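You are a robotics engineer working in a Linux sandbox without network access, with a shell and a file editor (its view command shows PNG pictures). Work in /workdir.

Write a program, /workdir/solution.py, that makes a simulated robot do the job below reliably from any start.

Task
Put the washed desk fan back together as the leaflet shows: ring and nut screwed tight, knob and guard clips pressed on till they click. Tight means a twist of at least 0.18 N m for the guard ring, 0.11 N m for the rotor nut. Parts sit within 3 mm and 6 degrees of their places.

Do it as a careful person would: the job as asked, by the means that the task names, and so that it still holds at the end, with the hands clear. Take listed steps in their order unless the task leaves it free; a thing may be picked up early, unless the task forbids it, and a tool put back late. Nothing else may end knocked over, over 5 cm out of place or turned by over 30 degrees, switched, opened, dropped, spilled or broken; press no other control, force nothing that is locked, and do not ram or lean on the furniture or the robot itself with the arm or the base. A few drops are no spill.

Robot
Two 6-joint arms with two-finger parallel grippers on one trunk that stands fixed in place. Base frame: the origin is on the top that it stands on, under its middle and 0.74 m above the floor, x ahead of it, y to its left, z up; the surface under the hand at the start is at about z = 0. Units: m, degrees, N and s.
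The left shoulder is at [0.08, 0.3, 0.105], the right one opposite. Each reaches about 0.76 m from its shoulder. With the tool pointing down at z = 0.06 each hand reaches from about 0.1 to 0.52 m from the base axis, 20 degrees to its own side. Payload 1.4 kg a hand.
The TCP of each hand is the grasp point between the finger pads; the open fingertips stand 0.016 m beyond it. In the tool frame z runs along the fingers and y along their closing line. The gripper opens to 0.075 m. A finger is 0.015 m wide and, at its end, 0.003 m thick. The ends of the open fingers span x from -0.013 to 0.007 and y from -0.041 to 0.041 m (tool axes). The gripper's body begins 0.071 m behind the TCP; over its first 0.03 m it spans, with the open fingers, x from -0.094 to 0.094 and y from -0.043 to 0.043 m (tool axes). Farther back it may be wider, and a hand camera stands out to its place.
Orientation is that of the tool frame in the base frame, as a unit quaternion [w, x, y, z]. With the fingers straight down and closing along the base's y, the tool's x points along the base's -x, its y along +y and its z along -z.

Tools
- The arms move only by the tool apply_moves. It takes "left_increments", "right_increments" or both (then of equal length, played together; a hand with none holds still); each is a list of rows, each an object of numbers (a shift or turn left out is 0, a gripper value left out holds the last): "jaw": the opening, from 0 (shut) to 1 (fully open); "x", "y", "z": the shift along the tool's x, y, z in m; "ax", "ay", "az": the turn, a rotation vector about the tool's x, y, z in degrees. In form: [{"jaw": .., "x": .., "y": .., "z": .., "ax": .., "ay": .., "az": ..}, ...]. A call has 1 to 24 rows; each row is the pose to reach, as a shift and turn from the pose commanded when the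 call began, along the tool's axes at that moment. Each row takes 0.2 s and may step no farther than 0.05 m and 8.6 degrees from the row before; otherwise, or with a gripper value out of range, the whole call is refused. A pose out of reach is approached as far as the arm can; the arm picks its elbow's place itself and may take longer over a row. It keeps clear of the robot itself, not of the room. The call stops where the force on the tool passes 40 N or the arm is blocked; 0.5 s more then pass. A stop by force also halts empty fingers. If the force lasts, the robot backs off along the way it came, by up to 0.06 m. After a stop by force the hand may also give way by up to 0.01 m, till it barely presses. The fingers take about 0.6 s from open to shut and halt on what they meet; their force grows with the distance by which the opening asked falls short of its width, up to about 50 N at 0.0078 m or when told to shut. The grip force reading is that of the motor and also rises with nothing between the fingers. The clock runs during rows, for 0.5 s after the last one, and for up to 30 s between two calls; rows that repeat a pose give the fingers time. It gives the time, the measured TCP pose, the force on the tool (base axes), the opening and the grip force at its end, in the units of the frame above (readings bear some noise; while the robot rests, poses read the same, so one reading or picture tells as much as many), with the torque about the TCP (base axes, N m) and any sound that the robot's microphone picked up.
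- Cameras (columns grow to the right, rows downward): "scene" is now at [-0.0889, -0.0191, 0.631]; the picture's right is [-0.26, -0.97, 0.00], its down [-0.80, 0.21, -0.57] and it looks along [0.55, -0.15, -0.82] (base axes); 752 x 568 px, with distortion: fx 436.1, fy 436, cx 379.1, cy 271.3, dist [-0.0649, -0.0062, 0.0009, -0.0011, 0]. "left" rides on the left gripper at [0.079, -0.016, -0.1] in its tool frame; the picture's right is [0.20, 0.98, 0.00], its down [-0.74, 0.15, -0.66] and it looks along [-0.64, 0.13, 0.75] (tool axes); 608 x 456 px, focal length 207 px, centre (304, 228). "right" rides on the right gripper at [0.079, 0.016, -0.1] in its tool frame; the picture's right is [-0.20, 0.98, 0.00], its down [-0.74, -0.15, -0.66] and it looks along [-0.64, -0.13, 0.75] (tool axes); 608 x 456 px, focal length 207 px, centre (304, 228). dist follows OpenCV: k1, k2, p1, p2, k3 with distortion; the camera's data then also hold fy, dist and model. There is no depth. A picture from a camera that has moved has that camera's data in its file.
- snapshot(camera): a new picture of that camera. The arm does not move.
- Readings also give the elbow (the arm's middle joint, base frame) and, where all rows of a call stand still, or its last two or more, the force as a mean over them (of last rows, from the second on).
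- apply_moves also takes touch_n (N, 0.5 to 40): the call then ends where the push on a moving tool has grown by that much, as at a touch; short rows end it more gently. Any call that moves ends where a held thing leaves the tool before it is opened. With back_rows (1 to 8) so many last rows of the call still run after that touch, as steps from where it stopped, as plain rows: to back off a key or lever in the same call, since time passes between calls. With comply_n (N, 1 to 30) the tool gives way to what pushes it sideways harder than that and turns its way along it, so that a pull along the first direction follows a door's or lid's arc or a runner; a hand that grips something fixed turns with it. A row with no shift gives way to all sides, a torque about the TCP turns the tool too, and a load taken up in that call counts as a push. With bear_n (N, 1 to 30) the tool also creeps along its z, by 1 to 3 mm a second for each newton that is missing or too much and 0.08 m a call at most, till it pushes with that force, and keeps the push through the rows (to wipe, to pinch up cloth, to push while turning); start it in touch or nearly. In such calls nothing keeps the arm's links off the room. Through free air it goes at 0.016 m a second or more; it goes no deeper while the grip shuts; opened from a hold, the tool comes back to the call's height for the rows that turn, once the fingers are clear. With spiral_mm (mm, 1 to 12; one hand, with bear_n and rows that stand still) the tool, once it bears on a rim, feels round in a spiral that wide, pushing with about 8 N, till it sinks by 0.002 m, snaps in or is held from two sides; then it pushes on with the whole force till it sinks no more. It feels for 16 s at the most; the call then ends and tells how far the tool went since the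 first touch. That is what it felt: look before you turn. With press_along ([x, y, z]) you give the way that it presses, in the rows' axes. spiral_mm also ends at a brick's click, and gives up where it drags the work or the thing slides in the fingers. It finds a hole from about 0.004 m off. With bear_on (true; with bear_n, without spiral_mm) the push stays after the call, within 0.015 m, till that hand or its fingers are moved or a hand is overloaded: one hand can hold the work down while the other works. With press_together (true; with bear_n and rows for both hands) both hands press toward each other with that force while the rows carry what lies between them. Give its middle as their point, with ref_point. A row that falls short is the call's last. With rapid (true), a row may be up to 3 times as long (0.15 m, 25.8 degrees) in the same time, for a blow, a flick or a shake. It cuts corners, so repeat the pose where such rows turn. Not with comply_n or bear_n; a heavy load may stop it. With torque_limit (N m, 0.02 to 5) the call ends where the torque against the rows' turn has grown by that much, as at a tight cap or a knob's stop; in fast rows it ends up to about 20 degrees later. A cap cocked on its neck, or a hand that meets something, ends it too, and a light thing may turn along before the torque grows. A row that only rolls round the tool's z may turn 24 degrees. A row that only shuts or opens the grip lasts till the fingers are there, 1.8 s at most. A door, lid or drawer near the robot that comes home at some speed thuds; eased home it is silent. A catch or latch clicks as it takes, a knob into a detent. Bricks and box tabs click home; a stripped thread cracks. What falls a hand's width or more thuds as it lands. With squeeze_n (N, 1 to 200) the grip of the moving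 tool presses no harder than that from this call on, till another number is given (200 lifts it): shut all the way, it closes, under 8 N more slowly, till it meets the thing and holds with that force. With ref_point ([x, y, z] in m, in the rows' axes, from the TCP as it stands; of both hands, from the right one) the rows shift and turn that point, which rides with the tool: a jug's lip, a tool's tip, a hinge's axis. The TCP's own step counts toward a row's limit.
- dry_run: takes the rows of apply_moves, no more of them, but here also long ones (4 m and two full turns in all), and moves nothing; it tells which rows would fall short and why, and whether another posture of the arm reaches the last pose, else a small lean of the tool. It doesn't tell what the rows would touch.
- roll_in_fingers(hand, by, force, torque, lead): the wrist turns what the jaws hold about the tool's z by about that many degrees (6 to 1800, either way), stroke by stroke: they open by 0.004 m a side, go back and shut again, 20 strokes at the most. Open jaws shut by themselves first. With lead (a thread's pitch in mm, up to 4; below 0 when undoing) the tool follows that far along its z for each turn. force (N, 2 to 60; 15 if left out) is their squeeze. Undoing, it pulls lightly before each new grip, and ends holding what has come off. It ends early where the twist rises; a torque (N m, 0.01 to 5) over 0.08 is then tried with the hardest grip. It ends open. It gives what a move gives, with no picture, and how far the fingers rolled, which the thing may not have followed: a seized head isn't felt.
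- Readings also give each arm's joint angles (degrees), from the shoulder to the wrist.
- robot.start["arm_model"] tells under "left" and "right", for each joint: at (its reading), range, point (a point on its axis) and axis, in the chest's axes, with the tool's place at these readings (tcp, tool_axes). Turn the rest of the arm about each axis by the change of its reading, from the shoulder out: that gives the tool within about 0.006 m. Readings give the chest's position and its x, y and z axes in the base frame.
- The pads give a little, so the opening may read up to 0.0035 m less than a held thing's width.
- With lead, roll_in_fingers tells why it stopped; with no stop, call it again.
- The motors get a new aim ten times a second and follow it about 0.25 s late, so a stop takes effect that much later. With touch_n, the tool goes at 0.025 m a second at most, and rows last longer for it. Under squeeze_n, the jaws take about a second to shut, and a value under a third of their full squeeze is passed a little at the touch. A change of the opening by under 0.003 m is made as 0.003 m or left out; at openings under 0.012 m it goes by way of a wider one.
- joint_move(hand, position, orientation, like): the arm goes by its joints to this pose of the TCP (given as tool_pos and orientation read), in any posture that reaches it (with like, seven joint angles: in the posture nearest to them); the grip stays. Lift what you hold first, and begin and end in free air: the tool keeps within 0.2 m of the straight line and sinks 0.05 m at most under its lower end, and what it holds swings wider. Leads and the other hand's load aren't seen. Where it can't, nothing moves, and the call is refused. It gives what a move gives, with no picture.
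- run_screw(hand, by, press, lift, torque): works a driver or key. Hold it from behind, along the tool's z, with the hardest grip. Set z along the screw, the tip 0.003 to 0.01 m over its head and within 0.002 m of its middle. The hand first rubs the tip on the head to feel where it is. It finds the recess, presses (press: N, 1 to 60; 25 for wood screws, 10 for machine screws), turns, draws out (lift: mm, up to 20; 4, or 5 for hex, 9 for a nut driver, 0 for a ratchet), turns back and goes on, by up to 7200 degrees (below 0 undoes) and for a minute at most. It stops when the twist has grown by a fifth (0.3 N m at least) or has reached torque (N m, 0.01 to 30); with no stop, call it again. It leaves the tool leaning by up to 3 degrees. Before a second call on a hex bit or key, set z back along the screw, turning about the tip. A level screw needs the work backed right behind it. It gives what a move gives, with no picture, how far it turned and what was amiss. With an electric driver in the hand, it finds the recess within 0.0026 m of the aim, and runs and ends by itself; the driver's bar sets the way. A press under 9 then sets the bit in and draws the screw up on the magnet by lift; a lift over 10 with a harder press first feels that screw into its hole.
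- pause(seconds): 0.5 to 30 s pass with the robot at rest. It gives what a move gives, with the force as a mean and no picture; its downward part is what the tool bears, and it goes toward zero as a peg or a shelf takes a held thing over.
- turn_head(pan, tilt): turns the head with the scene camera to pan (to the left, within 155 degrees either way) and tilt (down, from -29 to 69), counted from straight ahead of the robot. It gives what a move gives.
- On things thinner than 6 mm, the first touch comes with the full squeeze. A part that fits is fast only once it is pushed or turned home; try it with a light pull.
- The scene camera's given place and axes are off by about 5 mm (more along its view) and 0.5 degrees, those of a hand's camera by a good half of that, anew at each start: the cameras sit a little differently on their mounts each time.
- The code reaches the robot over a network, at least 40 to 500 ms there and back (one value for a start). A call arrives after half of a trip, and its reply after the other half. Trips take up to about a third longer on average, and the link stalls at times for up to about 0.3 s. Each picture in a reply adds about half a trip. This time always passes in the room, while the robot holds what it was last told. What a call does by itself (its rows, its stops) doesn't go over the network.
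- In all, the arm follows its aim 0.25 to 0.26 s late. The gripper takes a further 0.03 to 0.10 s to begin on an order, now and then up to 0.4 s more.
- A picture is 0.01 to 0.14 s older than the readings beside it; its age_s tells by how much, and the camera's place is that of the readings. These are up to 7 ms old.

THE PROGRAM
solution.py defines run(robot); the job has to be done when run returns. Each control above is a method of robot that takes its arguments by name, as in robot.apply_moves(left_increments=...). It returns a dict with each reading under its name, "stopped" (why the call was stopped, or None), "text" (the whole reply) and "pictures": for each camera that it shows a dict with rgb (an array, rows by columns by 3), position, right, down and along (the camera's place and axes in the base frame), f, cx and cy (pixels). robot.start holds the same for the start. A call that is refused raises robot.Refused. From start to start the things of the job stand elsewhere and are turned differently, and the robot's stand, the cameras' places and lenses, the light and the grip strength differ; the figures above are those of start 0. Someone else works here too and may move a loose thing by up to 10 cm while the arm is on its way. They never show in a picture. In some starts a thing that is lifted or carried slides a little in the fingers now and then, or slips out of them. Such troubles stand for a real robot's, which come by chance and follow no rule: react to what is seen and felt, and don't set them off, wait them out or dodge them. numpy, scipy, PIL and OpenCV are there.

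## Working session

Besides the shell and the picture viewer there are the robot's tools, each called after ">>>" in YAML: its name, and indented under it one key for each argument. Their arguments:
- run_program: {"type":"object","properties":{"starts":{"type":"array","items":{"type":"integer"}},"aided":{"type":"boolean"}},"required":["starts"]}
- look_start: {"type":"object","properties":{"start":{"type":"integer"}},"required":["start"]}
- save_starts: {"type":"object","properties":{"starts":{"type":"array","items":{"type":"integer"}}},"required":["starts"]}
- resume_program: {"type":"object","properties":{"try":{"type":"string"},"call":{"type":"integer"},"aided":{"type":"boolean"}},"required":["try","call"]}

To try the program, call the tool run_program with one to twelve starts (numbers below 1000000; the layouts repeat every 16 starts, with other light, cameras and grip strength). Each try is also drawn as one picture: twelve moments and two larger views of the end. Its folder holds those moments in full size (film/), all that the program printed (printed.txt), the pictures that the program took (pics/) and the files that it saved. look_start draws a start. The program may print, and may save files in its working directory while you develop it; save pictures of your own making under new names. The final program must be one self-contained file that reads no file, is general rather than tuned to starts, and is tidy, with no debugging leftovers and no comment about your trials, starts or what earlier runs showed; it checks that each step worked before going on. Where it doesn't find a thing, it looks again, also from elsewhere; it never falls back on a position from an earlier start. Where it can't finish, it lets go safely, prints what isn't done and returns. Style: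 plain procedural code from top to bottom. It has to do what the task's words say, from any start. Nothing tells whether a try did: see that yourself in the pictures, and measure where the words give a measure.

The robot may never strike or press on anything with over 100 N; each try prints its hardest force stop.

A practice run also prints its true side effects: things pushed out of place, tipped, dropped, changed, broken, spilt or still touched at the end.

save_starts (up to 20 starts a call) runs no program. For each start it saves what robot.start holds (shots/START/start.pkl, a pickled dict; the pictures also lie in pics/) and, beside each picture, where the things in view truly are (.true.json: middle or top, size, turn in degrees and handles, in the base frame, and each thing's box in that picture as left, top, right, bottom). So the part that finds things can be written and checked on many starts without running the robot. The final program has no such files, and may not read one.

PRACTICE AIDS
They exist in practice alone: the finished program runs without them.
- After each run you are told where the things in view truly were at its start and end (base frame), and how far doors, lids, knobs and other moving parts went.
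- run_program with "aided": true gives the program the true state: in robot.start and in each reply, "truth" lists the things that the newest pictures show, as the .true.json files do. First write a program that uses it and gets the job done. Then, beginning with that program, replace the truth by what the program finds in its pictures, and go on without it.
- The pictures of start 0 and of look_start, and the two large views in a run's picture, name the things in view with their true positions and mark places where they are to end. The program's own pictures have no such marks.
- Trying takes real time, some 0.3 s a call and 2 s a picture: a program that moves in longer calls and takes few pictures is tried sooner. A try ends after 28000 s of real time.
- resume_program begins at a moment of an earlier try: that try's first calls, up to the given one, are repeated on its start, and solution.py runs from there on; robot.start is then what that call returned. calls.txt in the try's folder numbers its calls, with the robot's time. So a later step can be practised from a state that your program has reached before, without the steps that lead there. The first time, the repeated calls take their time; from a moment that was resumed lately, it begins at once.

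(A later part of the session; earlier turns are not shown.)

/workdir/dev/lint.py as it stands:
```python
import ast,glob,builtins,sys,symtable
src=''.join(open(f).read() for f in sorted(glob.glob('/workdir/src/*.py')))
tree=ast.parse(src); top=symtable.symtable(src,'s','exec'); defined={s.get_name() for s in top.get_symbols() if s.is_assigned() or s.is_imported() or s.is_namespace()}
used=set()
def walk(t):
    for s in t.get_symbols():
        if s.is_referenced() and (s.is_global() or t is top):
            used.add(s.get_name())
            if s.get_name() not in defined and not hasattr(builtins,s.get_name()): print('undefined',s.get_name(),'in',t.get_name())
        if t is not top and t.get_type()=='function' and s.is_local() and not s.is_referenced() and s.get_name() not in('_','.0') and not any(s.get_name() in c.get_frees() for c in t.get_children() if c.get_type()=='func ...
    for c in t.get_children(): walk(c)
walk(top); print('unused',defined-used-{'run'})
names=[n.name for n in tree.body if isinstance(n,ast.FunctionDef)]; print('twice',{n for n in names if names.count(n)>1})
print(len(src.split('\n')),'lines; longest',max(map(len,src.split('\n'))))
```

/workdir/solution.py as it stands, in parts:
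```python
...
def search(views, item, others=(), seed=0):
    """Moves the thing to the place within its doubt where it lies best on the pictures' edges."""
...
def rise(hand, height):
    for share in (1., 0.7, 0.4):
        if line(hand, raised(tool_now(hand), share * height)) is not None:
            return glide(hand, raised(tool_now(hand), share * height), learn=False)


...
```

```bash
cd /workdir && cmp solution.py runs/066_start318/solution.py && cmp solution.py runs/065_start303/solution.py && echo "solution.py is the tested file"; grep -n -E "^import|^from|open\(|pickle|truth|sleep" solution.py; python3 dev/lint.py | grep -v "unused local"; diff <(sed -n '/^def twist/,/^def find_stray/p' src_059/i_assembly.py) <(sed -n '/^def twist/,/^def find_stray/p' solution.py) && echo "tightening code same as in the logged runs"; python3 - <<'EOF'
import glob, re, numpy as np
out = {'ring': [], 'nut': []}
for f in sorted(glob.glob('/workdir/runs/059*/log.txt') + glob.glob('/workdir/runs/06*/log.txt')):
    kind, vals = None, []
    for l in list(open(f)) + ['===== end']:
        if '=====' in l:
            if kind and len(vals) > 3: out[kind].append((vals[-1], np.median(vals[:-2]), f.split('/')[-2]))
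            m = re.search(r'screw (\w+)', l); kind, vals = m and m[1], []
        elif 'twists' in l: vals += [float(v) for v in re.findall(r':(-?[\d.]+)', l)]
for k, r in out.items():
    a = np.array([x[:2] for x in r]); rise = a[:, 0] - a[:, 1]
    print(k, len(r), 'last reading %.2f..%.2f' % (a[:, 0].min(), a[:, 0].max()), 'free-running %.2f..%.2f' % (a[:, 1].min(), a[:, 1].max()), 'rise min %.2f median %.2f' % (rise.min(), np.median(rise)))
EOF
grep -l -i crack runs/0[56]*/log.txt | wc -l; grep -h Setback runs/06[56]*/printed.txt | sort | uniq -c; grep -l Setback runs/06[56]*/printed.txt | wc -l
```

```text
solution.py is the tested file
2:import itertools
3:import math
5:import cv2
6:import numpy as np
7:from scipy import ndimage, sparse
8:from scipy.linalg import block_diag
9:from scipy.sparse.csgraph import connected_components
10:from scipy.spatial import ConvexHull
11:from scipy.spatial.transform import Rotation
unused {'blade'}
twice set()
2434 lines; longest 140
tightening code same as in the logged runs
ring 11 last reading 0.52..0.67 free-running 0.05..0.11 rise min 0.43 median 0.52
nut 10 last reading 0.51..0.68 free-running 0.05..0.09 rise min 0.42 median 0.50
0
      1 Setback: cannot bring the nut over its place.
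      1 Setback: the body met something.
      1 Setback: the clip does not click.
      1 Setback: the clip has been moved.
      2 Setback: the knob has been moved.
5
```

View /workdir/runs/066_start318/film.png

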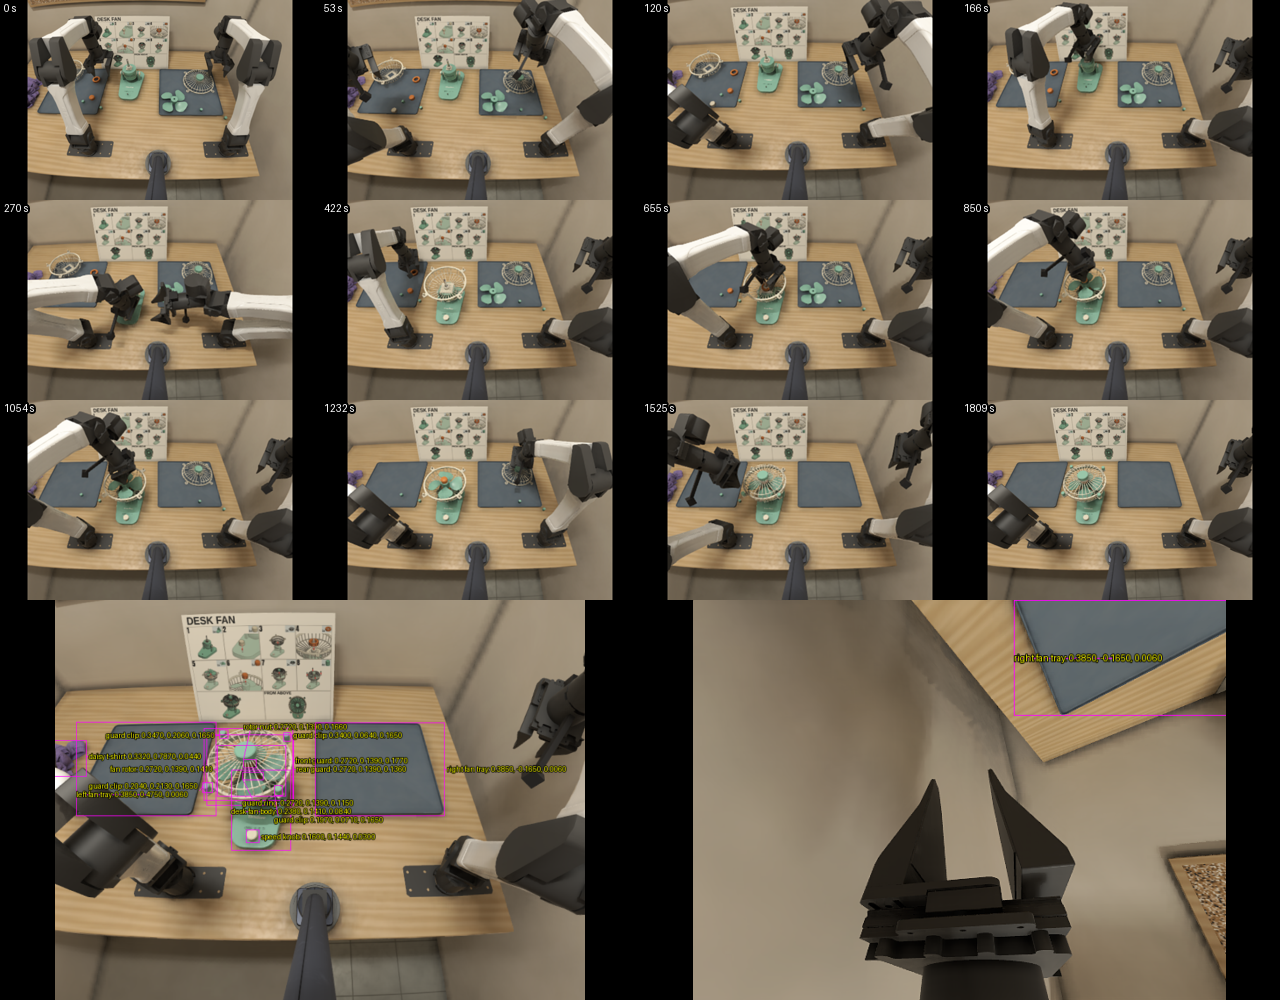

